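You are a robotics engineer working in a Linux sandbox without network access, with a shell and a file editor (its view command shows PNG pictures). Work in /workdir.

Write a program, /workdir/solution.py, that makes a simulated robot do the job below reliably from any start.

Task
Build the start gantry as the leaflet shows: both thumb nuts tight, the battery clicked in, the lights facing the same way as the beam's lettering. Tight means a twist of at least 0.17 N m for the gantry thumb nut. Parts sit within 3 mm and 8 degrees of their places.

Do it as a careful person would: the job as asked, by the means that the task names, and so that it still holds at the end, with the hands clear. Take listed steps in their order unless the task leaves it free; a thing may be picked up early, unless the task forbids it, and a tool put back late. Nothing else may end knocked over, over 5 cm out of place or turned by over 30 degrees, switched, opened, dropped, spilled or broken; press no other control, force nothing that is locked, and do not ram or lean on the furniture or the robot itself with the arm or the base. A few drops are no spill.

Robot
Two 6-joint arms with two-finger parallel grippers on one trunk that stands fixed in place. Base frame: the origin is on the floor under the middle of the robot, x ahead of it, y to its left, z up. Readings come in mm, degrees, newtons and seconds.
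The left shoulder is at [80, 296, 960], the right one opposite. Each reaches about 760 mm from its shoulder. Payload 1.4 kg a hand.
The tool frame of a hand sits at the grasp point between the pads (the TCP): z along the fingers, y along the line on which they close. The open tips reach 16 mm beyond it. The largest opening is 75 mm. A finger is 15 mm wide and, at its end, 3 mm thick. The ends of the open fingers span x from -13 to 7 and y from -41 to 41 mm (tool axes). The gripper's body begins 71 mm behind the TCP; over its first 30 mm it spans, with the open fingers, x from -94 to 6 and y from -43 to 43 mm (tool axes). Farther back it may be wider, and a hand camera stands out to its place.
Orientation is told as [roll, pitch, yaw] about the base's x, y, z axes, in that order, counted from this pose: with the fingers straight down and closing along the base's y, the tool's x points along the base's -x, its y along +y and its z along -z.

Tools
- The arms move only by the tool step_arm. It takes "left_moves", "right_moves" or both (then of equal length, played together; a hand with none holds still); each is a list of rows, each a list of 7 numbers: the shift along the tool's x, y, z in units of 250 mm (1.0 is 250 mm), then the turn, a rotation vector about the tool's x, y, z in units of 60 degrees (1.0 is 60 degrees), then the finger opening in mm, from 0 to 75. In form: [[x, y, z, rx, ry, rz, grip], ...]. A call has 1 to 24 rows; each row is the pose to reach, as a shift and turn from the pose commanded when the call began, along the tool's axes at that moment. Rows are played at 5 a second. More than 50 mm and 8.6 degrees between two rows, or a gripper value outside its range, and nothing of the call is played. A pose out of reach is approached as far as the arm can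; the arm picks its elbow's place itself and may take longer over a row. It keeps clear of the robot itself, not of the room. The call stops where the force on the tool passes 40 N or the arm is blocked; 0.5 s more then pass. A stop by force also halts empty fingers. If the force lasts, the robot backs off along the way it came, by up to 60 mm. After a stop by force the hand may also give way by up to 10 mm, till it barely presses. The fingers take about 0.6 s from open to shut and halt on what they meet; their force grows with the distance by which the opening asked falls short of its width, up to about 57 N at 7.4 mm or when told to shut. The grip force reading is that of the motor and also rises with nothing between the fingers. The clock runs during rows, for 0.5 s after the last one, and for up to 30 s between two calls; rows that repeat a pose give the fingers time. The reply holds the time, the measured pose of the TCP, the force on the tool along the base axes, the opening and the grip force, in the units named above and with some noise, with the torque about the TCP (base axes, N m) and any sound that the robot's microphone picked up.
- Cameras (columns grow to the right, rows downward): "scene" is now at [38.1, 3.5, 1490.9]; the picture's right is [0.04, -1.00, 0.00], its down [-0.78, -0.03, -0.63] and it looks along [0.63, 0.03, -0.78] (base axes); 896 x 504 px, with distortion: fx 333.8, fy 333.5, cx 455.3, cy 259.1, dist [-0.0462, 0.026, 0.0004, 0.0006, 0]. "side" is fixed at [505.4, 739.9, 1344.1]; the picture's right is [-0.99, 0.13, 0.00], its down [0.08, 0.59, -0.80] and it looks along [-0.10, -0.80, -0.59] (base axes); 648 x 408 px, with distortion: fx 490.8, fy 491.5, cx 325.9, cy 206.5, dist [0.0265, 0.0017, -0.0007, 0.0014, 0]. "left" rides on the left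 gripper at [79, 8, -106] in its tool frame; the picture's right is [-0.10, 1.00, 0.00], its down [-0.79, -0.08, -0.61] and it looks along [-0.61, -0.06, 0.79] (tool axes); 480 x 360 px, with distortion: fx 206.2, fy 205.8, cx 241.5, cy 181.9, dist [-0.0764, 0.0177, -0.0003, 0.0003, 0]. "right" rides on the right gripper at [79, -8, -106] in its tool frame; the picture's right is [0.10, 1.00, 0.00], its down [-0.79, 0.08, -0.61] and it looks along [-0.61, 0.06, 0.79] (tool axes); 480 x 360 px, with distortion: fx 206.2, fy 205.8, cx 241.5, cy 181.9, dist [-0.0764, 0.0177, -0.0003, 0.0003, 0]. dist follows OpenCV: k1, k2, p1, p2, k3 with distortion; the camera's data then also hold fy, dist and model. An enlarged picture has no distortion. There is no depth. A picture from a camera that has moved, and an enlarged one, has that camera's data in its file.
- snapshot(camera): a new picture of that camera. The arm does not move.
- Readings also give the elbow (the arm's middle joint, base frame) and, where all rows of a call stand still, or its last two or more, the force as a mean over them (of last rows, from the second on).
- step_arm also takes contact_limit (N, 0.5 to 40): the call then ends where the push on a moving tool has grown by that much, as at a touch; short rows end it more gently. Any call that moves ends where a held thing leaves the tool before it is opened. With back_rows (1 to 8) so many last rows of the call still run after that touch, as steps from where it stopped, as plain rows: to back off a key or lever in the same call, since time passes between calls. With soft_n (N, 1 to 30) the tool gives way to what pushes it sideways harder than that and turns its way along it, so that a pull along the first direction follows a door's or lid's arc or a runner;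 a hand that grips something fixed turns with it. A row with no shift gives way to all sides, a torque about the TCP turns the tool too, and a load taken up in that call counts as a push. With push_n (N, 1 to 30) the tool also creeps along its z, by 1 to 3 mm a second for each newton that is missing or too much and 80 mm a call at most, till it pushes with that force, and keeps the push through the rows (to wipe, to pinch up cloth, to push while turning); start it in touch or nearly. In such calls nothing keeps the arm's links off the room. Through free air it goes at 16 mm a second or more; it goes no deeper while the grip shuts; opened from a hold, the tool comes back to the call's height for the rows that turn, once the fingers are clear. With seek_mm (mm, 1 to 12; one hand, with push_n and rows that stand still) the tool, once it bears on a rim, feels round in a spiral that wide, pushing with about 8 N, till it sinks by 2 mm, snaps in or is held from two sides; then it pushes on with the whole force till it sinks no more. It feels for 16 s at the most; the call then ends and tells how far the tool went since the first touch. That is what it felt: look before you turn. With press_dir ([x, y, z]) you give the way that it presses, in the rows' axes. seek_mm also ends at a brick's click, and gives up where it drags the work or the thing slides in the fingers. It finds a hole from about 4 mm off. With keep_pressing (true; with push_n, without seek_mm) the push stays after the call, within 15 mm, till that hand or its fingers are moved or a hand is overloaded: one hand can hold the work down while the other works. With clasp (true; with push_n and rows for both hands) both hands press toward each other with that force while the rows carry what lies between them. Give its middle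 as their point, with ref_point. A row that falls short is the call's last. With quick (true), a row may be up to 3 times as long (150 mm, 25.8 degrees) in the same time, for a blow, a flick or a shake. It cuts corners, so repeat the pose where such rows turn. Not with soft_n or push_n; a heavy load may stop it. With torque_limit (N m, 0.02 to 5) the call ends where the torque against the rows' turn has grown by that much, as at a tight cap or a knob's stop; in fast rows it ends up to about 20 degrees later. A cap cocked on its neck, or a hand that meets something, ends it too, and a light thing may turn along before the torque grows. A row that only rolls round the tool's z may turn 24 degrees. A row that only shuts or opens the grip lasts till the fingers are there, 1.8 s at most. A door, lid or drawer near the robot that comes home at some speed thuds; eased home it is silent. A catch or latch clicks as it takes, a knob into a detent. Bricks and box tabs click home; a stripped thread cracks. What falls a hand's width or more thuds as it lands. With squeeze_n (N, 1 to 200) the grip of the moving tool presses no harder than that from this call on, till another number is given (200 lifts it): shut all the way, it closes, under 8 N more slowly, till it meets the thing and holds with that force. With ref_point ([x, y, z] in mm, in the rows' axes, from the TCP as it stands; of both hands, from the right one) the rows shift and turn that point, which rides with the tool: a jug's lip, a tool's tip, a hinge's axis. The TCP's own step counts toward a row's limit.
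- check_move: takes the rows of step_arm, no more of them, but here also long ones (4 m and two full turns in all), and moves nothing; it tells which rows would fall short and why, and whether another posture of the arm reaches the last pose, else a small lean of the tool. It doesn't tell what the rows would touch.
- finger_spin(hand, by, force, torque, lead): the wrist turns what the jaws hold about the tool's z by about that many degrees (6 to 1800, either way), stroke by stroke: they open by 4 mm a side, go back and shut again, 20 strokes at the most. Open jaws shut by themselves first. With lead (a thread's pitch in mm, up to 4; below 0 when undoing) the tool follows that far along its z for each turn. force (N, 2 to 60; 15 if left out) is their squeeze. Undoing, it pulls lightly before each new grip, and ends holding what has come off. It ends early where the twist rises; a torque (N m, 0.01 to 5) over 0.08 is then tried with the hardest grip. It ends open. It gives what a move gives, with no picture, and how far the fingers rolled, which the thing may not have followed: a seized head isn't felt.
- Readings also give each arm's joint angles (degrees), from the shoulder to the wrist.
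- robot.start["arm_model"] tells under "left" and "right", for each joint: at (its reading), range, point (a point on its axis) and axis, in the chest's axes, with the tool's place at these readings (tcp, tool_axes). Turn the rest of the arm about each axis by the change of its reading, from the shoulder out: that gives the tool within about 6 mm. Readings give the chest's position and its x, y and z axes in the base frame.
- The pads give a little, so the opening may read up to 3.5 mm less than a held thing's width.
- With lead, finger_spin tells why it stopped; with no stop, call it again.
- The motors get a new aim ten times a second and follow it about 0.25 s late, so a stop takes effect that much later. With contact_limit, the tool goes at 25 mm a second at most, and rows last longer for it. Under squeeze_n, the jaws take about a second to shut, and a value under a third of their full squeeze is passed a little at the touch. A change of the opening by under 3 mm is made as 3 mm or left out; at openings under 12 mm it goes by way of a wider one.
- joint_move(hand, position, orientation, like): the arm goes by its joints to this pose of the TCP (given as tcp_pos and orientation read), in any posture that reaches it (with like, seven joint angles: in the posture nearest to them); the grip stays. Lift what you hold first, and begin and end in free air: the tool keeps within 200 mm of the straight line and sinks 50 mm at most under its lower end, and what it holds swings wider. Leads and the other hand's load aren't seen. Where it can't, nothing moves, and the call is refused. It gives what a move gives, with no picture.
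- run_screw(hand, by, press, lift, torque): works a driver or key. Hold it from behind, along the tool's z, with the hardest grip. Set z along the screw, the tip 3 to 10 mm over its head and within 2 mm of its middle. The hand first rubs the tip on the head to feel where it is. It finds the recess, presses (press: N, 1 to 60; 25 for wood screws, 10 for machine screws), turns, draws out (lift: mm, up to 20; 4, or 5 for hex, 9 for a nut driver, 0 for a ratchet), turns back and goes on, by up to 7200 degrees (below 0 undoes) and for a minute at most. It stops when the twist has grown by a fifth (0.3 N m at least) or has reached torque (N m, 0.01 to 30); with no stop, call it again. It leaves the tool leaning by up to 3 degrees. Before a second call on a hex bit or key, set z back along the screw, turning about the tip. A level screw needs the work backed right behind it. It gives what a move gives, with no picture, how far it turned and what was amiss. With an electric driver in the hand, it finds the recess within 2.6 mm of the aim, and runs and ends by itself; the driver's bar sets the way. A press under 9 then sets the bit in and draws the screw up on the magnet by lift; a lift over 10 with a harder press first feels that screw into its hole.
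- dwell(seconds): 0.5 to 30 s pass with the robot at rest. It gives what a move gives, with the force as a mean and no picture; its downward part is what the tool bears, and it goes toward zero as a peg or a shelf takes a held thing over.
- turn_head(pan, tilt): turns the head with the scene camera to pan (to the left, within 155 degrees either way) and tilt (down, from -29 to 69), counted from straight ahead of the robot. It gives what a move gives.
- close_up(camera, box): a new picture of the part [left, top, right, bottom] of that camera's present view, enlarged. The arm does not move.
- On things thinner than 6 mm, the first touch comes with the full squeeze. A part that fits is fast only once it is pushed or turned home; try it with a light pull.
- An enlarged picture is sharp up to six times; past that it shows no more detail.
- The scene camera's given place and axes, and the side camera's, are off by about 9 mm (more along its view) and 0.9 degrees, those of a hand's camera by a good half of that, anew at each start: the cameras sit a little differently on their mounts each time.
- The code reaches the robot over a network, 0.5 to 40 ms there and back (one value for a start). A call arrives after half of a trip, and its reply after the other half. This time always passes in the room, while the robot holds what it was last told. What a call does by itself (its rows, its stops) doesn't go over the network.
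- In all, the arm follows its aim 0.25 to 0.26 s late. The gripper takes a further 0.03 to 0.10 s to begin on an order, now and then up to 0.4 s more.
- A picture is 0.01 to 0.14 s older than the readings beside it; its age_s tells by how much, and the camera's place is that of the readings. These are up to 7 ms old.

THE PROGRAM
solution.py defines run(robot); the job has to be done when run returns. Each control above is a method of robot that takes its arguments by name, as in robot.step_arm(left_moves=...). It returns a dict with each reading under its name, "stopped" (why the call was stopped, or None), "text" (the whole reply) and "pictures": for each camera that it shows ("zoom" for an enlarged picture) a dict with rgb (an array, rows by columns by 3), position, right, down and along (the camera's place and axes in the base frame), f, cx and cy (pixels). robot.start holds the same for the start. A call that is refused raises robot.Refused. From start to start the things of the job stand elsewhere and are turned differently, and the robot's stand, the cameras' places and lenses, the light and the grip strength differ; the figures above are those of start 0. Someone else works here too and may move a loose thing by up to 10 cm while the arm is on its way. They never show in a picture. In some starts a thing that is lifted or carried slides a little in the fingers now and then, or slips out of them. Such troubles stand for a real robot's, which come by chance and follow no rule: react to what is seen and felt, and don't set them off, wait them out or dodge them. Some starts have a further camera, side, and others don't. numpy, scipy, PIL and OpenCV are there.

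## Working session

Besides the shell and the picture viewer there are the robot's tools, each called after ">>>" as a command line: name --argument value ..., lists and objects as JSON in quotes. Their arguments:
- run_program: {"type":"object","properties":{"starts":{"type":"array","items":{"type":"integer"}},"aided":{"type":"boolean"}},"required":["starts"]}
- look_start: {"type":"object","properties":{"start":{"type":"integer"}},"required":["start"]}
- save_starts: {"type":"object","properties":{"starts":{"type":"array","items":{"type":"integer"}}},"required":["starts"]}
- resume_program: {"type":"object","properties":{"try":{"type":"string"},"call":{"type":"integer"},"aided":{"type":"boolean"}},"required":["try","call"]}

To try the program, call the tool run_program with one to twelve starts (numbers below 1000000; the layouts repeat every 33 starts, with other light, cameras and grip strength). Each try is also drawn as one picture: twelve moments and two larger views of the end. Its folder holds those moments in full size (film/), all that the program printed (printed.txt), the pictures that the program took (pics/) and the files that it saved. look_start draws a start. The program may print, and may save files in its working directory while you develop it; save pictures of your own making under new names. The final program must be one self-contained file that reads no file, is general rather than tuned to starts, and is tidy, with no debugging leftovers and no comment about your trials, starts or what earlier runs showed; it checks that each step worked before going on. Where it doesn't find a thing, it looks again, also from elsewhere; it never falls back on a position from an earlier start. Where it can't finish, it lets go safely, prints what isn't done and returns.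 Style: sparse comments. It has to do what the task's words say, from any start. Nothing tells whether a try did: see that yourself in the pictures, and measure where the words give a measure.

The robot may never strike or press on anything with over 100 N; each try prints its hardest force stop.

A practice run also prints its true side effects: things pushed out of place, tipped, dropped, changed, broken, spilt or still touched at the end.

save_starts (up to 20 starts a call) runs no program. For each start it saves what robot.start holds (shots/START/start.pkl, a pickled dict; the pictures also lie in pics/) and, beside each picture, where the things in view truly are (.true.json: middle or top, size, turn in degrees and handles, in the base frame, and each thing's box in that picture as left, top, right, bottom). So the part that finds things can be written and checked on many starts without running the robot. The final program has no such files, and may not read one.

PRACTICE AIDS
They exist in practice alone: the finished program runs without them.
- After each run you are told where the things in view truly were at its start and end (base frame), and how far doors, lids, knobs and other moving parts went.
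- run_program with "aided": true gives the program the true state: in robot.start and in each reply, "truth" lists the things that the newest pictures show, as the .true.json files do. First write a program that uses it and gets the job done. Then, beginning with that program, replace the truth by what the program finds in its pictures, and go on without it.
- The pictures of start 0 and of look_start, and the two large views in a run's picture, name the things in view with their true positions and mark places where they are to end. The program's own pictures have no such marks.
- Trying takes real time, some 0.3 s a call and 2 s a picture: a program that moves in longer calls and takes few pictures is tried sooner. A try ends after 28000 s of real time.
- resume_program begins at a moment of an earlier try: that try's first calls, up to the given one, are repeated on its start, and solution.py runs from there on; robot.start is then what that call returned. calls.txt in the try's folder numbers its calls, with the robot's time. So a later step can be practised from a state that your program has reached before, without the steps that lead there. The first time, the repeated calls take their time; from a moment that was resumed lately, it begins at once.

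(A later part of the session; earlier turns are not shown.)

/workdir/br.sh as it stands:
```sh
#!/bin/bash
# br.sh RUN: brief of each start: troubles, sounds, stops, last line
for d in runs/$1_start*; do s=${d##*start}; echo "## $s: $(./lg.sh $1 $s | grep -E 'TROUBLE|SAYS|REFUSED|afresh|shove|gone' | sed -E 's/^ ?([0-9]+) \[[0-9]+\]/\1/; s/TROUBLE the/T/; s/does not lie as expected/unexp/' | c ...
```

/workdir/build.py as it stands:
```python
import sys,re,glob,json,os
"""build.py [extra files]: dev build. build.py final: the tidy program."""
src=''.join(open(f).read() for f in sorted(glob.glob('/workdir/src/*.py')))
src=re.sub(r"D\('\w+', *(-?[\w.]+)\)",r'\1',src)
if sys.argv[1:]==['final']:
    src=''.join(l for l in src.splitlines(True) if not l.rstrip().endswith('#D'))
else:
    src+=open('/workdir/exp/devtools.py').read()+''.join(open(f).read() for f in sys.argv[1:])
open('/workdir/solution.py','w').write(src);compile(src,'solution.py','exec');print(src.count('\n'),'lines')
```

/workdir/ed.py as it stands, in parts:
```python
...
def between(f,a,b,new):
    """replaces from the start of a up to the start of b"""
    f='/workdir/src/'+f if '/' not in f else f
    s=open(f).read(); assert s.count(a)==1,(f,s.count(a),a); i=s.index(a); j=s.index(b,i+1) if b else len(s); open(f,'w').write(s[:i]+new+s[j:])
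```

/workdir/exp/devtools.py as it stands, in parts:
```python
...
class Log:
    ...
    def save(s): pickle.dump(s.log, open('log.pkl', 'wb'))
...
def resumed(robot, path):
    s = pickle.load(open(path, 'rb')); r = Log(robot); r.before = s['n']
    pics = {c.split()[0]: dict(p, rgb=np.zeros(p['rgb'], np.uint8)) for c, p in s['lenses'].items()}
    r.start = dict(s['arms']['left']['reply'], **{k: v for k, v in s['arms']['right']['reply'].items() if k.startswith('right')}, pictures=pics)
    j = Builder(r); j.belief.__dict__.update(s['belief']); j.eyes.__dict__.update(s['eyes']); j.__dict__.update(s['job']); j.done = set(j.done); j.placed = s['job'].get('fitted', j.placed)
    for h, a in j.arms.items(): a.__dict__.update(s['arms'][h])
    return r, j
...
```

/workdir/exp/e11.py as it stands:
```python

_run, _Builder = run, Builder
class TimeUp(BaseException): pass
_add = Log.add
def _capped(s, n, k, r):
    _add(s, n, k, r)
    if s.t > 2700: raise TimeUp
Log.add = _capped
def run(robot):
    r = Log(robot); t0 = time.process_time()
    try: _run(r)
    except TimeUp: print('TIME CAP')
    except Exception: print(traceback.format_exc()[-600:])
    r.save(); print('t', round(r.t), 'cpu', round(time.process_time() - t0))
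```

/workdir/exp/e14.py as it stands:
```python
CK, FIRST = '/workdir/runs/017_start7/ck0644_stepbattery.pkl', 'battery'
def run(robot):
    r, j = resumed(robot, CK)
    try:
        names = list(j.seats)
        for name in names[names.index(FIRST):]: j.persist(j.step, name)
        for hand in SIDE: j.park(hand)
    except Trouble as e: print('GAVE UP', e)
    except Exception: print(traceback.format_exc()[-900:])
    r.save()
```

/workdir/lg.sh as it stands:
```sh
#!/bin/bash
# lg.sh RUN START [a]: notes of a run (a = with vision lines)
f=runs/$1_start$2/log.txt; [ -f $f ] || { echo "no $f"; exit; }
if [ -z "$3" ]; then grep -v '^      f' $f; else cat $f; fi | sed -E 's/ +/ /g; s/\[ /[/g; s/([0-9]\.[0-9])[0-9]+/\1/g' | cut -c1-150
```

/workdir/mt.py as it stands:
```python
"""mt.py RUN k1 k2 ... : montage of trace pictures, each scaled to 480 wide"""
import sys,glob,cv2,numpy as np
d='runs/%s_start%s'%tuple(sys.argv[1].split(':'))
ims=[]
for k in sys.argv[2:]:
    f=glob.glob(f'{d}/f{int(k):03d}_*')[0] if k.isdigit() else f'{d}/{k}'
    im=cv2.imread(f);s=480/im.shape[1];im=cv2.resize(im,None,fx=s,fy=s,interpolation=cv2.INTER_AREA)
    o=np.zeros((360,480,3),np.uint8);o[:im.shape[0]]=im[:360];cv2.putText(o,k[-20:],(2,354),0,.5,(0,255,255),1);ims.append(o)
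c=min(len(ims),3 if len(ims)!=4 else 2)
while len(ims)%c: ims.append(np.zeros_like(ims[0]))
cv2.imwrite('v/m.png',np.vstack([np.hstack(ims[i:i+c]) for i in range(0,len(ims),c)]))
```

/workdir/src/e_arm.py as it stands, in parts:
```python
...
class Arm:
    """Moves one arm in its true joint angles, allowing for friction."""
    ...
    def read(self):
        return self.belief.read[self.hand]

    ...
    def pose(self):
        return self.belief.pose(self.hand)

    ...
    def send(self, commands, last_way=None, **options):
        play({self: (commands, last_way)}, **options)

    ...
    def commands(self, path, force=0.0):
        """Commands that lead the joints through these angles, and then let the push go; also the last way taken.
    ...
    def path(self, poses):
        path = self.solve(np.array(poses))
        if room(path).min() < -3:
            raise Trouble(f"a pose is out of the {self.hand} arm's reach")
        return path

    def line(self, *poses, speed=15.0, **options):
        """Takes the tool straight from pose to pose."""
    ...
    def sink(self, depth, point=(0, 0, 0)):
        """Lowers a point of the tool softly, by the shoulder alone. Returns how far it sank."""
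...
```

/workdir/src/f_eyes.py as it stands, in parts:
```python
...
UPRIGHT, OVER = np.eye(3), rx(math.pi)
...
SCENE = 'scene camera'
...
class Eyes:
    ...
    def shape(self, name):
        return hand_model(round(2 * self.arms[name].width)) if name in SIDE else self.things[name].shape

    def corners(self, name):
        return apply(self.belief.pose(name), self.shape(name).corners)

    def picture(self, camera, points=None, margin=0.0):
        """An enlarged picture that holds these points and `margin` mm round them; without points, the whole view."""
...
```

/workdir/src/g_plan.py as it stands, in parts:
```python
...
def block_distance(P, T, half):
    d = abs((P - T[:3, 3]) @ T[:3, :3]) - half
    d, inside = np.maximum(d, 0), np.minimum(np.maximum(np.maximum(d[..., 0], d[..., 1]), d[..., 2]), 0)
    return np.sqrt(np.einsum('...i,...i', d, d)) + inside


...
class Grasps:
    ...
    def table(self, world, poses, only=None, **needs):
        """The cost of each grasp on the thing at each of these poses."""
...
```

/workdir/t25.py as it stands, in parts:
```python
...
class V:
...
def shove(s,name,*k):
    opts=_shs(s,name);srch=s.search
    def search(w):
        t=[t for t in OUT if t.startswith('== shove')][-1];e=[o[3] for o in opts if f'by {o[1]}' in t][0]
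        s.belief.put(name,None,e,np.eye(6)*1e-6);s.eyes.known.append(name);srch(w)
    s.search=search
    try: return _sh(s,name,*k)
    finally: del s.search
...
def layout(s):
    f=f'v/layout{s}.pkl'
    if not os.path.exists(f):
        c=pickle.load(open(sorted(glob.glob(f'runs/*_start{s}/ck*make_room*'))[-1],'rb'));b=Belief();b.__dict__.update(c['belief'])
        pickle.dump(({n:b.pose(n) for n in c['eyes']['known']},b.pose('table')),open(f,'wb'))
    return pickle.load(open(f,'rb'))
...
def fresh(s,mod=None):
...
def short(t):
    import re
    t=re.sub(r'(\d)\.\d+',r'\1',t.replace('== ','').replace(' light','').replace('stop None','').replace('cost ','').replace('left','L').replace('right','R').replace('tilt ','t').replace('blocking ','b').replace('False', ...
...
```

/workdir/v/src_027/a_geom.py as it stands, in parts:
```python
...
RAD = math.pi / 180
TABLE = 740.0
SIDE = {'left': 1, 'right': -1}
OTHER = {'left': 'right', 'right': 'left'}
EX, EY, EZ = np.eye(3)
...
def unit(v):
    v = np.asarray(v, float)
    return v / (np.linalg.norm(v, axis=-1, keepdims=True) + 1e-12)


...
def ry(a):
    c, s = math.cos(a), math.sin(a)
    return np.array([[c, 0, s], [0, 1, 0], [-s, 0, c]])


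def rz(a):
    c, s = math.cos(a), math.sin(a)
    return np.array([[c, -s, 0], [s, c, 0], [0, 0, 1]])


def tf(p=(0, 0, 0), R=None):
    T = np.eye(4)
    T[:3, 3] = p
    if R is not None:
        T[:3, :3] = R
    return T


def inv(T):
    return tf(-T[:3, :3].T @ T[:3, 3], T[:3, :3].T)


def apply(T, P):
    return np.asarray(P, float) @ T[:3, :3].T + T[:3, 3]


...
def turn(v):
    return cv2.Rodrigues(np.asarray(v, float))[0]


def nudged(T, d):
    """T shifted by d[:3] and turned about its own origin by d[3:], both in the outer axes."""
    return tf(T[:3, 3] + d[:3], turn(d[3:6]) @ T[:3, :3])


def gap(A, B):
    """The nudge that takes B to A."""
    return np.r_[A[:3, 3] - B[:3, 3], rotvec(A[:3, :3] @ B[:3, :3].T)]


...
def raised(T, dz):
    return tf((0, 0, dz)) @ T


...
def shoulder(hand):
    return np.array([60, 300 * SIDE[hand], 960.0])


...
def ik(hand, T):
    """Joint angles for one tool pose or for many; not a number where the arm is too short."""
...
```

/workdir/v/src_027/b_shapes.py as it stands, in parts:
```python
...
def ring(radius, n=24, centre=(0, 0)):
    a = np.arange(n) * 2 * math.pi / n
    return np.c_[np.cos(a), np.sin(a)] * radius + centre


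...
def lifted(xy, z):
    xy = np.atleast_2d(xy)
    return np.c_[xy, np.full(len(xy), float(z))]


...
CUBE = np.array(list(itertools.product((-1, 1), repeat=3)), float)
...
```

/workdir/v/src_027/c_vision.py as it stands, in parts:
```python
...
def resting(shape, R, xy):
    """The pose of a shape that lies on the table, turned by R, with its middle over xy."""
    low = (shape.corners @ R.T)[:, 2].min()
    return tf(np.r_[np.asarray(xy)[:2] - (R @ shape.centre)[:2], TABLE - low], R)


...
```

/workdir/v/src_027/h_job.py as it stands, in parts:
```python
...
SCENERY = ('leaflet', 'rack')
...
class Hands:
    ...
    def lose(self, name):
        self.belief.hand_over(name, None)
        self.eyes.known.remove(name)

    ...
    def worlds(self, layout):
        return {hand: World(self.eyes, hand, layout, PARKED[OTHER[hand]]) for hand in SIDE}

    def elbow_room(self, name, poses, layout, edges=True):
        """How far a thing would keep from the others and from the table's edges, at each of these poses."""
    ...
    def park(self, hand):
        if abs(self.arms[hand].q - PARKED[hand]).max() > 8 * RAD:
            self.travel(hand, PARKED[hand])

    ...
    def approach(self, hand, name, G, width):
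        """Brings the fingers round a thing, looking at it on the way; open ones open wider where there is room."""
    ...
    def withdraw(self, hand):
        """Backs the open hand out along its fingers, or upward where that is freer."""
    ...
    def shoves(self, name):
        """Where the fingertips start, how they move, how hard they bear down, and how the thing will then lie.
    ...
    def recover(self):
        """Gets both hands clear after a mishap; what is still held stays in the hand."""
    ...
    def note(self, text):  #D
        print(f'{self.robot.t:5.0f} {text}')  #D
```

```bash
cd /workdir; cat > exp/e15.py <<'E'
CK = '/workdir/runs/027_start57/ck0407_stepnut1.pkl'
def run(robot):
    r, j = resumed(robot, CK)
    name = 'nut 1'
    def snap(tag, p):
        v = j.eyes.picture(SCENE, p, 75); cv2.imwrite(f'{tag}.jpg', np.clip(v.image[..., ::-1], 0, 255).astype(np.uint8))
    real = Arm.send
    state = dict(n=0)
    _press = Arm.press
    try:
        for trial, force in enumerate((4, 10)):
            p = j.pose(name)[:3, 3]
            class Done(Exception): pass
            def press(arm, f, point=(0, 0, 0)):
                snap(f's{trial}_0', p)
                _press(arm, force)
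                snap(f's{trial}_1', p)
                T = arm.pose; shift = np.array([-73.6, 42.5, 0])
                for k in range(4):
                    c, w = arm.commands(arm.path([tf(shift * (k + i / 2) / 8) @ T for i in (1, 2)]), -force)
                    arm.send(c[:-1], w); snap(f's{trial}_{k + 2}', p)
                    print(trial, k, arm.pose[:3, 3] - T[:3, 3], arm.reply['left_contact_force'])
                arm.line(raised(arm.pose, 30)); j.withdraw('left'); j.lose(name); j.search([name])
                print('moved', j.pose(name)[:3, 3] - p)
                raise Done
            Arm.press = press
            for _ in range(3):
                try: j.shove(name, ())
                except Done: break
                except Trouble as e: print(e); j.recover()
    except Exception: print(traceback.format_exc()[-900:])
    r.save()
E
python3 build.py exp/e15.py
```

```text
2963 lines
```

>>> resume_program --try "027_start57" --call 407

```text
start 57: the program ran to its end; ended at 489 s after 91 calls; force stops 0; side effects: none; picture: runs/028_start57/film.png
truly, at the start (base frame, mm): gantry base middle [546.0, -39.0, 820.0], turned -89.0 degrees; gantry beam middle [617.0, 29.0, 751.0], turned -91.0 degrees; truss tower middle [657.0, 205.0, 800.0], turned -117.0 degrees; truss tower middle [525.0, 300.0, 800.0], turned -80.0 degrees; red start light middle [433.0, -206.0, 760.0], turned -110.0 degrees; yellow start light middle [481.0, -476.0, 752.0], turned -9.0 degrees; green start light middle [382.0, -241.0, 760.0], turned 61.0 degrees; chequered flag middle [423.0, -11.0, 784.0], turned -110.0 degrees; gantry thumb nut middle [447.0, 110.0, 746.0], turned -84.0 degrees; gantry thumb nut middle [761.0, 182.0,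 746.0], turned -146.0 degrees; block battery middle [433.0, 175.0, 749.0], turned -11.0 degrees
truly, at the end (base frame, mm): gantry base middle [409.0, -14.0, 820.0], turned -79.0 degrees; gantry beam middle [409.0, -14.0, 878.0], turned -79.0 degrees; truss tower middle [385.0, 109.0, 807.0], turned -78.0 degrees; truss tower middle [434.0, -136.0, 807.0], turned -169.0 degrees; red start light middle [433.0, -206.0, 760.0], turned -110.0 degrees; yellow start light middle [481.0, -476.0, 752.0], turned -9.0 degrees; green start light middle [382.0, -241.0, 760.0], turned 61.0 degrees; chequered flag middle [409.0, -370.0, 749.0], turned 150.0 degrees; gantry thumb nut middle [447.0, 110.0, 746.0], turned -84.0 degrees; gantry thumb nut middle [768.0, 185.0, 746.0], turned -125.0 degrees; block battery middle [433.0, 175.0, 749.0], turned -11.0 degrees; start gantry leaflet middle [739.0, -74.0, 883.0], turned -89.0 degrees
truly, parts that move: pedal bin lid turns from 0 (shut) to 94 (open) degrees: -0 at the start, -0 to -0 on the way, -0 at the end
0 0 [-10.97   0.45  -4.24] [8.8, -2.1, -0.1]
0 1 [-22.48   5.87 -12.17] [10.8, -2.9, -0.8]
0 2 [-33.28  10.75 -12.12] [10.6, -1.6, -1.5]
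0 3 [-41.36  15.99 -12.02] [8.8, -2.2, -1.6]
moved [9.71 2.24 0.  ]
stopped in row 5 (left hand): the arm was blocked; the commanded pose is now the measured one
stopped in row 5 (left hand): the arm was blocked; the commanded pose is now the measured one
stopped in row 5 (left hand): the arm was blocked; the commanded pose is now the measured one
```

```bash
cd /workdir; python3 mt.py 028:57 s0_0.jpg s0_1.jpg s0_2.jpg s0_3.jpg s0_4.jpg s0_5.jpg; ./lg.sh 028 57 a | cut -c1-130 | head -40
```

```text
 397 [1] == shove nut 1 left 5.7 tilt 55 by [-73.6 42.5 0. ] 4
 f001 7 t409 left nut 1 b0.8 c0.9 L137 [8.4 0.9 -0.6 0.3 -1.5 -2.9] id
 f002 7 t409 left nut 1 b0.8 c0.9 L137 [2. -1.2 2.5 -0.1 -0.7 -11.6]
 f003 10 t412 left nut 1 b0.8 c0.9 L134 [1.9 -0.5 0.8 0.1 -0.5 2.9]
 f004 14 t415 left nut 1 b0.8 c0.7 L132 [1.7 0.7 0.5 0.2 -0.4 2.8]
 f005 32 t431 scene nut 1 b0.7 c0.9 L150 [0. 0. 0. 0. 0. 0.] id
 431 [32] == shove nut 1 left 5.8 tilt 55 by [-73.6 42.5 0. ] 4
 f006 35 t437 left nut 1 b0.8 c0.9 L137 [6.7 4.2 -1.8 0.2 -0.7 -3.2] id
 f007 35 t437 left nut 1 b0.8 c0.9 L137 [0.9 1.9 1. 0.1 -0.3 2.4]
 f008 38 t440 left nut 1 b0.6 c0.2 L44 [1.2 0.5 -0.2 -0.2 -0.1 -3.3]
 447 [46] SAYS stopped in row 5 (left hand): the arm was blocked; the commanded pose is now the measured []
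 452 [51] == shove nut 1 left 5.8 tilt 55 by [-73.6 42.5 0. ] 4
 f009 54 t454 left nut 1 b0.8 c0.8 L140 [-3.1 -1.3 0.7 0.2 -0.4 -2.4] id
 f010 54 t454 left nut 1 b0.8 c0.9 L140 [-1.5 -0.8 -0.2 0.1 -0.2 -2.3]
 f011 57 t457 left nut 1 b0.8 c0.6 L108 [1.2 0.7 0.3 0.1 -0.2 1.9]
 465 [66] SAYS stopped in row 5 (left hand): the arm was blocked; the commanded pose is now the measured []
 470 [71] == shove nut 1 left 5.8 tilt 55 by [-73.6 42.5 0. ] 4
 f012 74 t472 left nut 1 b0.8 c0.8 L140 [-4.8 -1.5 0.8 0.1 -0.3 -5.4] id
 f013 74 t472 left nut 1 b0.8 c0.9 L139 [-0.6 0. -1.5 0.1 -0.1 4. ]
 f014 77 t475 left nut 1 b0.6 c0.3 L77 [0.8 1.8 0.1 0. -0.2 1.7]
 485 [87] SAYS stopped in row 5 (left hand): the arm was blocked; the commanded pose is now the measured []
```

View /workdir/v/m.png

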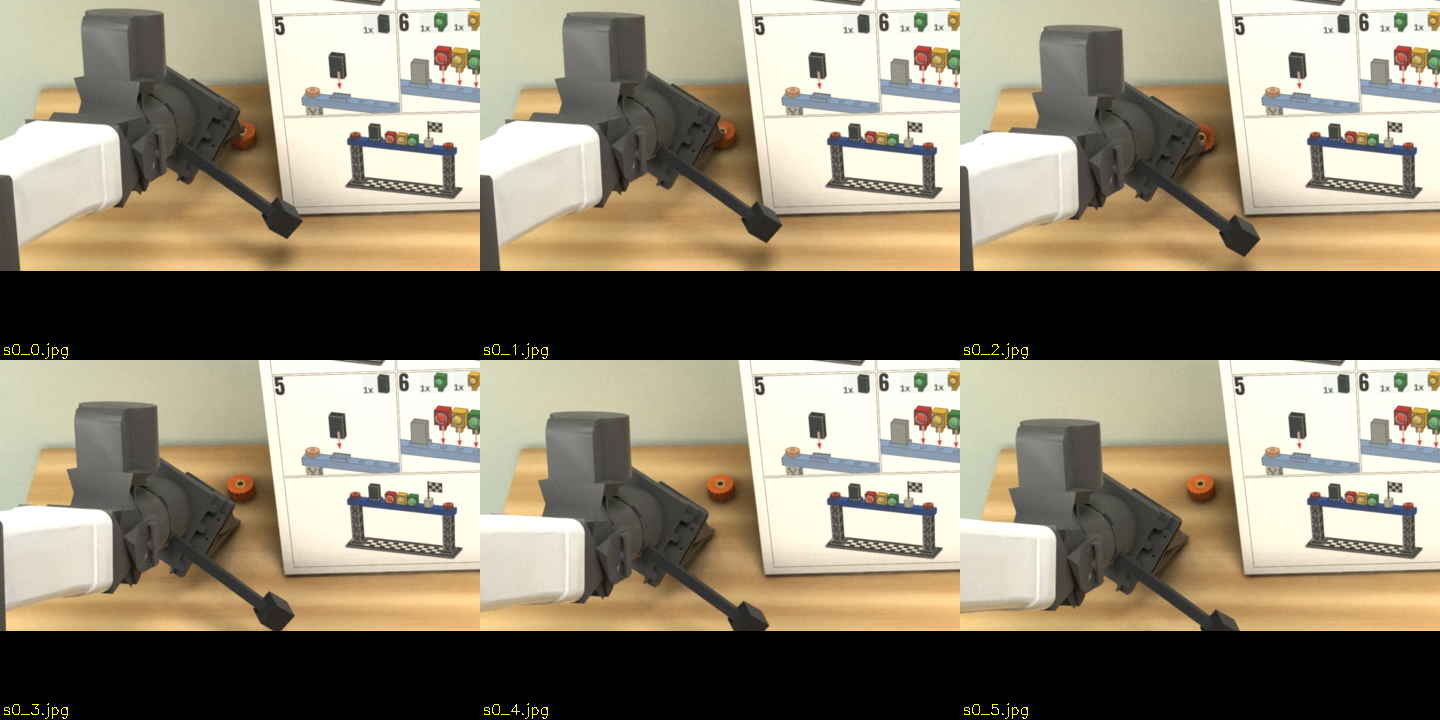

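```bash
cd /workdir; cat > t51.py <<'E'
import sys; sys.argv=sys.argv[:1]
src=open('t25.py').read().split("def short(t)")[0]; exec(src)
for s,name in ((24,'nut 1'),(3,'nut 2'),(0,'battery')):
    j=fresh(s); T=j.pose(name); print(s,name,T[:3,3].round())
    w=j.worlds([(n,P) for n,P in j.layout(name) if n in SCENERY])
    turns = np.array([tf(R=rz(way * RAD) @ ry(lean * RAD) @ rz(roll * RAD) @ OVER) for way in range(0, 360, 10)
                          for lean in (10, 30, 45, 55, 60, 65,70,75) for roll in range(0, 360, 15)])
    tips = turns[:, :3, :3] @ np.array([(x, y, 16) for x in (6.5, -4.65) for y in (-2.7, 2.7)]).T
    turns[:, :3, 3] = np.c_[-tips[:, :2].mean(2), -tips[:, 2].min(1)]
    c=apply(T,j.things[name].spine.mean(0)); top=j.eyes.corners(name)[:,2].max()
    for hand in SIDE:
        way=unit((c-shoulder(hand))*(1,1,0))
        for extra in (0,10,20,25,30,40):
            p=c+way*extra;p[2]=top-3
            cost=w[hand].cost(tf(p)@turns,1);k=cost.argmin()
            if np.isfinite(cost[k]): print(' ',hand,extra,np.isfinite(cost).sum(),cost[k].round(1),'tilt',round(math.acos(-turns[k,2,2])/RAD),'min tilt',round(math.acos(-turns[np.isfinite(cost),2,2].min())/RAD),'yaxis z',turns[k,2,1].round(2),(ik(hand,tf(p)@turns[k])/RAD).round())
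        for back in range(0,120,10):
            if np.isfinite(j.grasps[name].table(w[hand],(tf(-way*back)@T)@j.things[name].twins).min()): print('  graspable after',hand,back);break
E
python3 t51.py; grep -n "LIMITS\|def room" -A2 src/a_geom.py | head -20
```

```text
24 nut 1 [761. 186. 740.]
  left 0 65 0.6 tilt 55 min tilt 45 yaxis z -0.79 [ -7.  76. -36.  -5.   6. -79.]
  left 10 43 0.6 tilt 55 min tilt 55 yaxis z -0.71 [ -8.  81. -48.   2.   6. -64.]
  left 20 24 0.7 tilt 60 min tilt 55 yaxis z -0.75 [ -5.  85. -52.  -3.  -4. -58.]
  left 25 16 0.8 tilt 60 min tilt 60 yaxis z -0.75 [ -5.  88. -58.   0.  -4. -58.]
  left 30 7 1.2 tilt 65 min tilt 60 yaxis z 0.88 [ -5.  88. -52.  -6. -31.  92.]
  left 40 2 1.6 tilt 65 min tilt 65 yaxis z 0.88 [ -5.  95. -67.   2. -31.  92.]
  graspable after left 50
3 nut 2 [747. 361. 739.]
  left 0 157 0.5 tilt 45 min tilt 45 yaxis z 0.68 [  2.  76. -43.  12.  -1.  76.]
  left 10 131 0.6 tilt 45 min tilt 45 yaxis z 0.68 [  4.  78. -48.  16. -10.  85.]
  left 20 106 0.6 tilt 55 min tilt 45 yaxis z 0.71 [  5.  77. -39.  -2. -12.  69.]
  left 25 89 0.6 tilt 55 min tilt 45 yaxis z 0.71 [  5.  79. -43.   0. -12.  69.]
  left 30 79 0.6 tilt 55 min tilt 45 yaxis z 0.79 [  5.  79. -42.  -1. -12.  83.]
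  left 40 54 0.7 tilt 55 min tilt 55 yaxis z 0.79 [  5.  83. -51.   3. -12.  83.]
  graspable after left 10
0 battery [713. 216. 748.]
  left 0 26 0.9 tilt 60 min tilt 45 yaxis z -0.87 [  7.  88. -58.   9. -39. -62.]
  left 10 22 0.9 tilt 60 min tilt 45 yaxis z -0.87 [  5.  81. -41.  -5. -30. -71.]
  left 20 21 0.7 tilt 55 min tilt 45 yaxis z -0.79 [  5.  85. -53.   8. -28. -83.]
  left 25 20 0.7 tilt 60 min tilt 45 yaxis z -0.87 [  5.  87. -54.   2. -30. -71.]
  left 30 16 0.8 tilt 60 min tilt 55 yaxis z -0.87 [  5.  90. -61.   6. -29. -71.]
  left 40 9 1.0 tilt 55 min tilt 55 yaxis z -0.79 [  2.  85. -51.   3. -18. -92.]
  graspable after left 40
194:def room(q):
195-    """How many degrees the joints keep from the ends of their ranges; below 0 out of reach."""
196-    return np.nan_to_num(np.minimum(q - Q_LOW, Q_HIGH - q).min(-1) / RAD, nan=-99)
```

```bash
cd /workdir; python3 - <<'E'
from ed import *
between('h_job.py',"    def shoves(self, name):","    def recover(self):",'''    def shoves(self, name):
        """Where the fingertips start, how they move, how hard they bear down, how the thing will then lie, and a cost.

        A low thing is hooked from behind or, less surely, dragged by its top; a tall one is tipped over."""
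        T, thing = self.pose(name), self.things[name]
        spot, top = apply(T, thing.spine.mean(0)), self.eyes.corners(name)[:, 2].max()
        if top < TABLE + 32:
            B, half = max(thing.shape.blocks, key=lambda block: block[1].prod())
            spot[2] = apply(T @ B, half * CUBE)[:, 2].max() + 4
            for far, way in itertools.product((45, 85), lifted(ring(1, 12), 0)):
                behind = next(spot - t * way for t in itertools.count() if block_distance(spot - t * way, T @ B, half) > 9)
                yield behind, (far + 8) * way, 3, tf(far * way) @ T, 0
                yield spot, far * way, 4, tf(far * way) @ T, 6
            return
        spot[2] = top - 12 - 48 * (name == 'flag') + 6 * name.endswith('light')
        for way in [sign * T[:3, axis] for axis in ((1,) if name == 'flag' else (0, 1)) for sign in (1, -1)]:
            R = turn(np.cross(EZ, way) * 90 * RAD) @ T[:3, :3]
            yield spot - 28 * way, 46 * way, 0, resting(thing.shape, R, spot + (top - TABLE + 25) / 2 * way), 0

    def shove(self, name, keep_off, helps=lambda end: True):
        """Shifts a thing with the shut fingertips, if possible to a pose that helps. Returns whether there was a way."""
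        if self.shoved[name] >= 6:
            return False
        T, layout, grasps, options = self.pose(name), self.layout(name), self.grasps[name], []
        round_it, without = self.worlds(layout + [(name, T)]), self.worlds(layout)
        turns = np.array([tf(R=rz(way * RAD) @ ry(lean * RAD) @ rz(roll * RAD) @ OVER) for way in range(0, 360, 15)
                          for lean in (10, 30, 45, 55, 62) for roll in range(0, 360, 20)])
        tips = turns[:, :3, :3] @ np.array([(x, y, 16) for x in (6.5, -4.65) for y in (-2.7, 2.7)]).T
        turns[:, :3, 3] = np.c_[-tips[:, :2].mean(2), -tips[:, 2].min(1)]
        for start, shift, force, end, risk in self.shoves(name):
            spare = self.elbow_room(name, np.array([nudged(T, gap(end, T) * k) for k in (0.4, 0.7, 1)]), layout)
            if spare.min() < 8 or self.elbow_room(name, end[None], keep_off)[0] < 15:
                continue
            then = min((grasps.table(world, end @ self.things[name].twins) + grasps.costs).min() for world in without.values())
            then = min(then, 8) + risk + 40 / spare[-1] + np.linalg.norm(end[:2, 3] - (400, 0)) / 200
            for hand in SIDE:
                tools = tf(start) @ turns
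                cost = sum(without[hand].cost(tf(shift * k) @ tools, 1, rough=True) for k in (0, 1))
                tools = tools[np.argsort(cost)[:min(np.isfinite(cost).sum(), 150)]]
                if len(tools):
                    low = raised(tools, -1.5 * force)
                    cost = round_it[hand].cost(tools, 1) + sum(without[hand].cost(tf(shift * k) @ low, 1) for k in (0.4, 1))
                    options.append((cost.min() / 2 + then, hand, tools[cost.argmin()], shift, force, end))
        options = sorted((option for option in options if np.isfinite(option[0])), key=lambda option: option[0])
        if not options:
            return False
        cost, hand, tool, shift, force, _ = next((option for option in options[:8] if helps(option[-1])), options[0])
        self.note(f'== shove {name} {hand} {cost:.1f} tilt {math.acos(-tool[2, 2]) / RAD:.0f} by {shift} {force}')  #D
        arm = self.arms[hand]
        self.park(OTHER[hand])
        self.approach(hand, name, inv(T) @ tool, 1)
        self.shoved[name] += 1
        self.lose(name)
        if force:
            arm.sink(12, 16 * EZ)
        arm.send(*arm.commands(arm.path([tf(shift * k / 10) @ arm.pose for k in range(1, 11)]), -force))
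        arm.line(raised(arm.pose, 30))
        self.withdraw(hand)
        self.search([name])
        return True

''')
E
sed -i 's/opts=_shs(s,name);/opts=list(_shs(s,name));/' t25.py; for s in 24 3 0; do python3 t25.py $s; done
```

```text
24 ok picks 18 cpu 22 ['leaving beam None', 'leaving nut 1 None', 'shove beam L 4 t30 by [-80 46 0 ] 3', 'shove nut 1 L 5 t62 by [-80 46 0 ] 3']
3 ok picks 16 cpu 11 ['leaving nut 2 None', 'shove nut 2 L 6 t55 by [-80 -46 0 ] 3']
0 ok picks 16 cpu 17 ['leaving battery None', 'shove battery L 11 t55 by [-42 73 0 ] 4']
```

```bash
cd /workdir; sed -i "1s#.*#CK, FIRST = '/workdir/runs/027_start57/ck0407_stepnut1.pkl', 'nut 1'#" exp/e14.py; python3 build.py exp/e14.py
```

```text
2946 lines
```

>>> resume_program --try "027_start57" --call 407

```text
start 57: the program ran to its end; ended at 1496 s after 910 calls; force stops 0; side effects: none; picture: runs/029_start57/film.png
truly, at the start (base frame, mm): gantry base middle [546.0, -39.0, 820.0], turned -89.0 degrees; gantry beam middle [617.0, 29.0, 751.0], turned -91.0 degrees; truss tower middle [657.0, 205.0, 800.0], turned -117.0 degrees; truss tower middle [525.0, 300.0, 800.0], turned -80.0 degrees; red start light middle [433.0, -206.0, 760.0], turned -110.0 degrees; yellow start light middle [481.0, -476.0, 752.0], turned -9.0 degrees; green start light middle [382.0, -241.0, 760.0], turned 61.0 degrees; chequered flag middle [423.0, -11.0, 784.0], turned -110.0 degrees; gantry thumb nut middle [447.0, 110.0, 746.0], turned -84.0 degrees; gantry thumb nut middle [761.0, 182.0, 746.0], turned -146.0 degrees; block battery middle [433.0, 175.0, 749.0], turned -11.0 degrees
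truly, at the end (base frame, mm): gantry base middle [409.0, -13.0, 820.0], turned -79.0 degrees; gantry beam middle [409.0, -14.0, 878.0], turned -79.0 degrees; truss tower middle [386.0, 110.0, 807.0], turned -79.0 degrees; truss tower middle [432.0, -136.0, 807.0], turned -170.0 degrees; red start light middle [402.0, 15.0, 891.0], turned -79.0 degrees; yellow start light middle [407.0, -14.0, 891.0], turned -80.0 degrees; green start light middle [413.0, -44.0, 891.0], turned -79.0 degrees; chequered flag middle [424.0, -99.0, 915.0], turned -80.0 degrees; gantry thumb nut middle [432.0, -136.0, 889.0], turned -69.0 degrees; gantry thumb nut middle [386.0, 109.0, 889.0], turned -122.0 degrees; block battery middle [395.0, 57.0, 906.0], turned -80.0 degrees
truly, parts that move: pedal bin lid turns from 0 (shut) to 94 (open) degrees: -0 at the start, -0 to -0 on the way, -0 at the end
```

```bash
cd /workdir; ./br.sh 029 90 20; ./lg.sh 029 57 | grep -E '==|pressed [0-9]+ |seated' | cut -c1-120
```

```text
## 57: 397 == shove nut 1 left 5.8 tilt 62 by [-80.5 46.5 0. ] 3|410 T nut 1 is not free to be taken so|412 == shove nut 1 left 5.7 tilt 62 by [-80.5 46.5 0. ] 3|497 SAYS stopped in row 3 (left hand): the torque grew by the amount asked; the commanded |720 SAYS stopped in row 12 (left hand): the torque grew by the amount asked; the commanded|808 SAYS stopped in row 3 (right hand): the torque grew by the amount asked; the commanded|1036 SAYS stopped in row 11 (right hand): the torque grew by the amount asked; the command|1186 SAYS ['heard: snap']|1202 ['green light'] seem gone in right camera|
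 397 [2] == shove nut 1 left 5.8 tilt 62 by [-80.5 46.5 0. ] 3
 412 [13] == shove nut 1 left 5.7 tilt 62 by [-80.5 46.5 0. ] 3
 437 [35] == nut 1: left cost 2.9 tilt 38 stop None
 480 [96] seated ['left camera', 'right camera'] [0.2 -0.4 -0.1 -1.3 -0.0 -0.0]
 480 [96] == screw nut 1 left stroke 241.7
 746 [235] seated ['left camera'] [0.2 -0.1 1. -1.3 -1.5 0.6]
 746 [236] == nut 2: left cost 3.4 tilt 45 stop None
 787 [286] seated ['left camera', 'right camera'] [0.1 -0.2 1.3 -0.3 1.0 0.9]
 787 [286] == screw nut 2 right stroke 241.7
 1064 [436] seated ['right camera'] [0.1 0.2 0.8 0.6 -1.2 -1.1]
 1064 [437] == battery: left cost 9.2 tilt 0 stop [459.9 251.5 748.5 ]
 1098 [465] == battery: left cost 5.7 tilt 45 stop [420. 220. 740.]
 1128 [492] == battery: left cost 1.4 tilt 15 stop None
 1181 [557] pressed 9 [-0.3 -0.1 5.7 -0.1 0.7 -0.2 ] [0.8, -0.9, 7.7]
 1182 [558] pressed 12 [-0.3 -0.0 5.2 -0.1 0.8 -0.2] [-0.5, 0.7, 10.8]
 1183 [559] pressed 15 [-0.6 -0.1 4.7 -0.2 0.8 -0.2] [1.3, -1.0, 13.5]
 1185 [560] pressed 18 [-0.9 -0.3 2.3 -0.3 1.0 -0.2] [-2.0, 0.0, 16.0]
 1186 [561] pressed 21 [-1.4 -0.1 -1.6 -0.5 1.3 -0.1] [-2.0, 0.8, 19.4]
 1192 [570] seated ['left camera', 'right camera'] [0.1 -0.2 0.3 -0.5 1.0 -1.0]
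 1192 [571] == red light: right cost 1.6 tilt 38 stop None
 1235 [626] seated ['right camera', 'left camera'] [0.1 0.1 0.3 -0.1 0.2 -0.2]
 1235 [627] == green light: right cost 7.5 tilt 15 stop [403.7 -54.8 871.2]
 1281 [682] seated ['right camera', 'left camera'] [-0.0 -0. 0.1 -0.7 0.5 2.9]
 1281 [683] == green light: left cost 1.6 tilt 38 stop None
 1326 [735] seated ['left camera', 'right camera'] [0.1 -0.7 0.1 -1.0 -0.2 -0.7]
 1326 [736] == yellow light: right cost 10.1 tilt 1 stop [416.5 -271.3 752. ]
 1361 [764] == yellow light: left cost 6.6 tilt 44 stop [421.5 220. 740. ]
 1405 [799] == yellow light: left cost 1.8 tilt 30 stop None
 1444 [854] seated ['left camera', 'right camera'] [0.0 -0.5 0.3 -0.6 -0.6 -0.5]
 1444 [855] == flag: right cost 2.2 tilt 30 stop None
 1492 [909] seated ['right camera', 'scene camera'] [0.0 0.9 0.5 -1.4 0.0 -1.3]
```

```bash
cd /workdir; cp -r src v/src_029
grep -HE "slipped|thud|left the tool|seem gone" runs/0[12]*/log.txt | sed -E 's/runs\///; s/\/log.txt: */ /; s/stopped in row [0-9]+ //' | cut -c1-120 | head -60
```

```text
015_start28 106 [104] TROUBLE the tower 2 has slipped
016_start7 904 [601] SAYS (right hand): the held thing left the tool; the commanded pose is now the measured one ['stopp
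016_start7 905 [602] SAYS stopped (right hand): the held thing left the tool; the commanded pose is now the measured one
016_start7 905 [602] stopped (right hand): the held thing left the tool; the commanded pose is now the measured one
016_start7 949 [622] SAYS (right hand): the held thing left the tool; the commanded pose is now the measured one ['stopp
016_start7 950 [623] stopped (right hand): the held thing left the tool; the commanded pose is now the measured one
016_start9 81 [71] SAYS (left hand): the held thing left the tool; the commanded pose is now the measured one ['stopped 
016_start9 93 [82] TROUBLE (left hand): the held thing left the tool; the commanded pose is now the measured one
016_start9 638 [479] SAYS (left hand): the held thing left the tool; the commanded pose is now the measured one ['stops 
016_start9 639 [480] stopped (left hand): the held thing left the tool; the commanded pose is now the measured one
016_start9 659 [490] SAYS (left hand): the held thing left the tool; the commanded pose is now the measured one ['stops 
016_start9 660 [491] stopped (left hand): the held thing left the tool; the commanded pose is now the measured one
016_start9 685 [501] SAYS (left hand): the held thing left the tool; the commanded pose is now the measured one ['stops 
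016_start9 686 [502] stopped (left hand): the held thing left the tool; the commanded pose is now the measured one
016_start9 764 [567] SAYS None ['heard: thud', 'stops so far: 1, the hardest at 40 N'] []
023_start1 72 [61] ['tower 1'] seem gone in scene camera
023_start1 81 [70] ['tower 1'] seem gone in scene camera
023_start1 91 [82] ['tower 1'] seem gone in scene camera
023_start1 116 [104] ['flag'] seem gone in scene camera
023_start1 132 [116] ['flag'] seem gone in scene camera
023_start1 149 [128] ['flag'] seem gone in scene camera
023_start1 157 [132] ['green light'] seem gone in right camera
023_start1 174 [151] ['red light'] seem gone in right camera
023_start1 215 [177] ['red light', 'green light', 'nut 2'] seem gone in scene camera
023_start1 220 [187] ['red light'] seem gone in right camera
023_start1 240 [209] ['red light'] seem gone in right camera
023_start1 255 [224] ['flag'] seem gone in scene camera
023_start1 278 [231] ['green light'] seem gone in right camera
023_start1 299 [248] ['yellow light'] seem gone in right camera
023_start1 332 [273] ['nut 1'] seem gone in left camera
023_start1 352 [286] ['yellow light', 'green light', 'nut 1', 'nut 2', 'flag'] seem gone in scene camera
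023_start1 359 [297] ['tower 2'] seem gone in left camera
023_start1 373 [313] ['green light'] seem gone in right camera
023_start1 406 [336] ['green light'] seem gone in scene camera
023_start1 476 [422] ['flag'] seem gone in scene camera
023_start1 489 [437] ['flag', 'tower 2'] seem gone in scene camera
023_start1 496 [453] ['flag', 'tower 2'] seem gone in scene camera
023_start1 503 [469] ['flag', 'tower 2'] seem gone in scene camera
023_start1 510 [486] ['flag', 'tower 2'] seem gone in scene camera
023_start1 518 [502] ['flag', 'tower 2'] seem gone in scene camera
023_start1 525 [518] ['flag', 'tower 2'] seem gone in scene camera
023_start1 533 [534] ['flag', 'tower 2'] seem gone in scene camera
023_start1 541 [550] ['flag', 'tower 2'] seem gone in scene camera
023_start1 548 [567] ['flag', 'tower 2'] seem gone in scene camera
023_start1 555 [584] ['flag', 'tower 2'] seem gone in scene camera
023_start1 562 [600] ['flag', 'tower 2'] seem gone in scene camera
023_start1 569 [616] ['flag', 'tower 2'] seem gone in scene camera
023_start1 577 [633] ['flag', 'tower 2'] seem gone in scene camera
023_start1 584 [649] ['flag', 'tower 2'] seem gone in scene camera
023_start1 591 [665] ['flag', 'tower 2'] seem gone in scene camera
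023_start1 598 [681] ['flag', 'tower 2'] seem gone in scene camera
023_start11 129 [98] SAYS (left hand): the held thing left the tool; the commanded pose is now the  []
023_start11 140 [109] TROUBLE (left hand): the held thing left the tool; the commanded pose is now the measured one
023_start11 385 [399] ['nut 2'] seem gone in left camera
023_start2 110 [89] ['flag'] seem gone in right camera
024_start1 1076 [805] ['battery'] seem gone in left camera
024_start11 80 [59] SAYS (right hand): the held thing left the tool; the commanded pose is now the []
024_start11 80 [60] TROUBLE (right hand): the held thing left the tool; the commanded pose is now the measured one
024_start11 88 [65] ['green light'] seem gone in scene camera
024_start12 321 [234] ['battery'] seem gone in left camera
```

```bash
cd /workdir; for d in runs/02[4-7]_start*; do f=$d/log.txt; [ -f $f ] || continue; n=$(grep -c 'width [0-9.]* of' $f); m=$(grep -E "slipped|TROUBLE.*left the tool|thud" $f | sed -E 's/ +/ /g; s/stopped in row [0-9]+ //; s/: the held thing.*/ LEFT/' | cut -c1-60 | tr '\n' '|'); echo "${d#runs/} grips $n: $m"; done; ./lg.sh 027 72 | awk '$1>=200 && $1<=290' | cut -c1-120;  ./lg.sh 024 11 | awk '$1>=55 && $1<=140' | cut -c1-120
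```

```text
024_start1 grips 24: 
024_start11 grips 2:  80 [60] TROUBLE (right hand) LEFT|
024_start12 grips 9:  958 [799] TROUBLE (right hand) LEFT|
024_start2 grips 26: 
024_start3 grips 14:  1140 [972] SAYS ['heard: thud, thud, thud']|
024_start6 grips 21: 
026_start33 grips 19: 
026_start36 grips 14: 
026_start39 grips 13: 
026_start45 grips 21: 
027_start43 grips 25:  1161 [1104] TROUBLE (right hand) LEFT|
027_start44 grips 22:  1354 [1130] TROUBLE the flag has slipped in the fingers|
027_start48 grips 22: 
027_start54 grips 21: 
027_start57 grips 7: 
027_start64 grips 0: 
027_start69 grips 19: 
027_start72 grips 28:  244 [222] TROUBLE (right hand) LEFT|
 228 [209] width 5.6 of 6 force 59.7
 229 [210] width 5.6 of 6 force 60.2
 232 [211] SAYS stopped in row 9 (right hand): the held thing left the tool; the commanded pose is now the []
 244 [222] base off site [160.3 -109.6 -0.1 -0.1 0.2 -3.7]
 244 [222] TROUBLE stopped in row 9 (right hand): the held thing left the tool; the commanded pose is now the measured o
 254 [230] == staging flag blocking False later 12.1 right 12.5 to [329.7 -285.1 749. ]
 270 [242] width 17.1 of 18 force 59.7
 283 [254] put down at height -0.3 off [-5.3 -1.0 -0.2 -0.0 1.5 -0.2]
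 58 [45] site [390. 40.] 85 cost 8.6 from [543.2 91.5]
 58 [45] == staging beam blocking True later None right 8.3 to [360. -340. 740.]
 75 [56] width 25.6 of 26 force 54.9
 80 [59] SAYS stopped in row 7 (right hand): the held thing left the tool; the commanded pose is now the []
 80 [60] TROUBLE stopped in row 7 (right hand): the held thing left the tool; the commanded pose is now the measured one
 88 [65] ['green light'] seem gone in scene camera
 88 [68] == staging beam blocking True later None right 6.9 to [360. -340. 740.]
 110 [82] width 25.6 of 26 force 55.1
 111 [84] TROUBLE no place was found to put the beam down
 114 [86] TROUBLE no place was found to put the beam down
 116 [88] TROUBLE no place was found to put the beam down
 118 [90] TROUBLE no place was found to put the beam down
 120 [92] TROUBLE no place was found to put the beam down
 123 [94] TROUBLE no place was found to put the beam down
```

```bash
cd /workdir; python3 build.py exp/e11.py; rm -rf v/src_030; cp -r src v/src_030; df -h /workdir | tail -1; du -sh runs
```

```text
2950 lines
/dev/vda        252G  7.4G   74G  10% /
5.7G	runs
```

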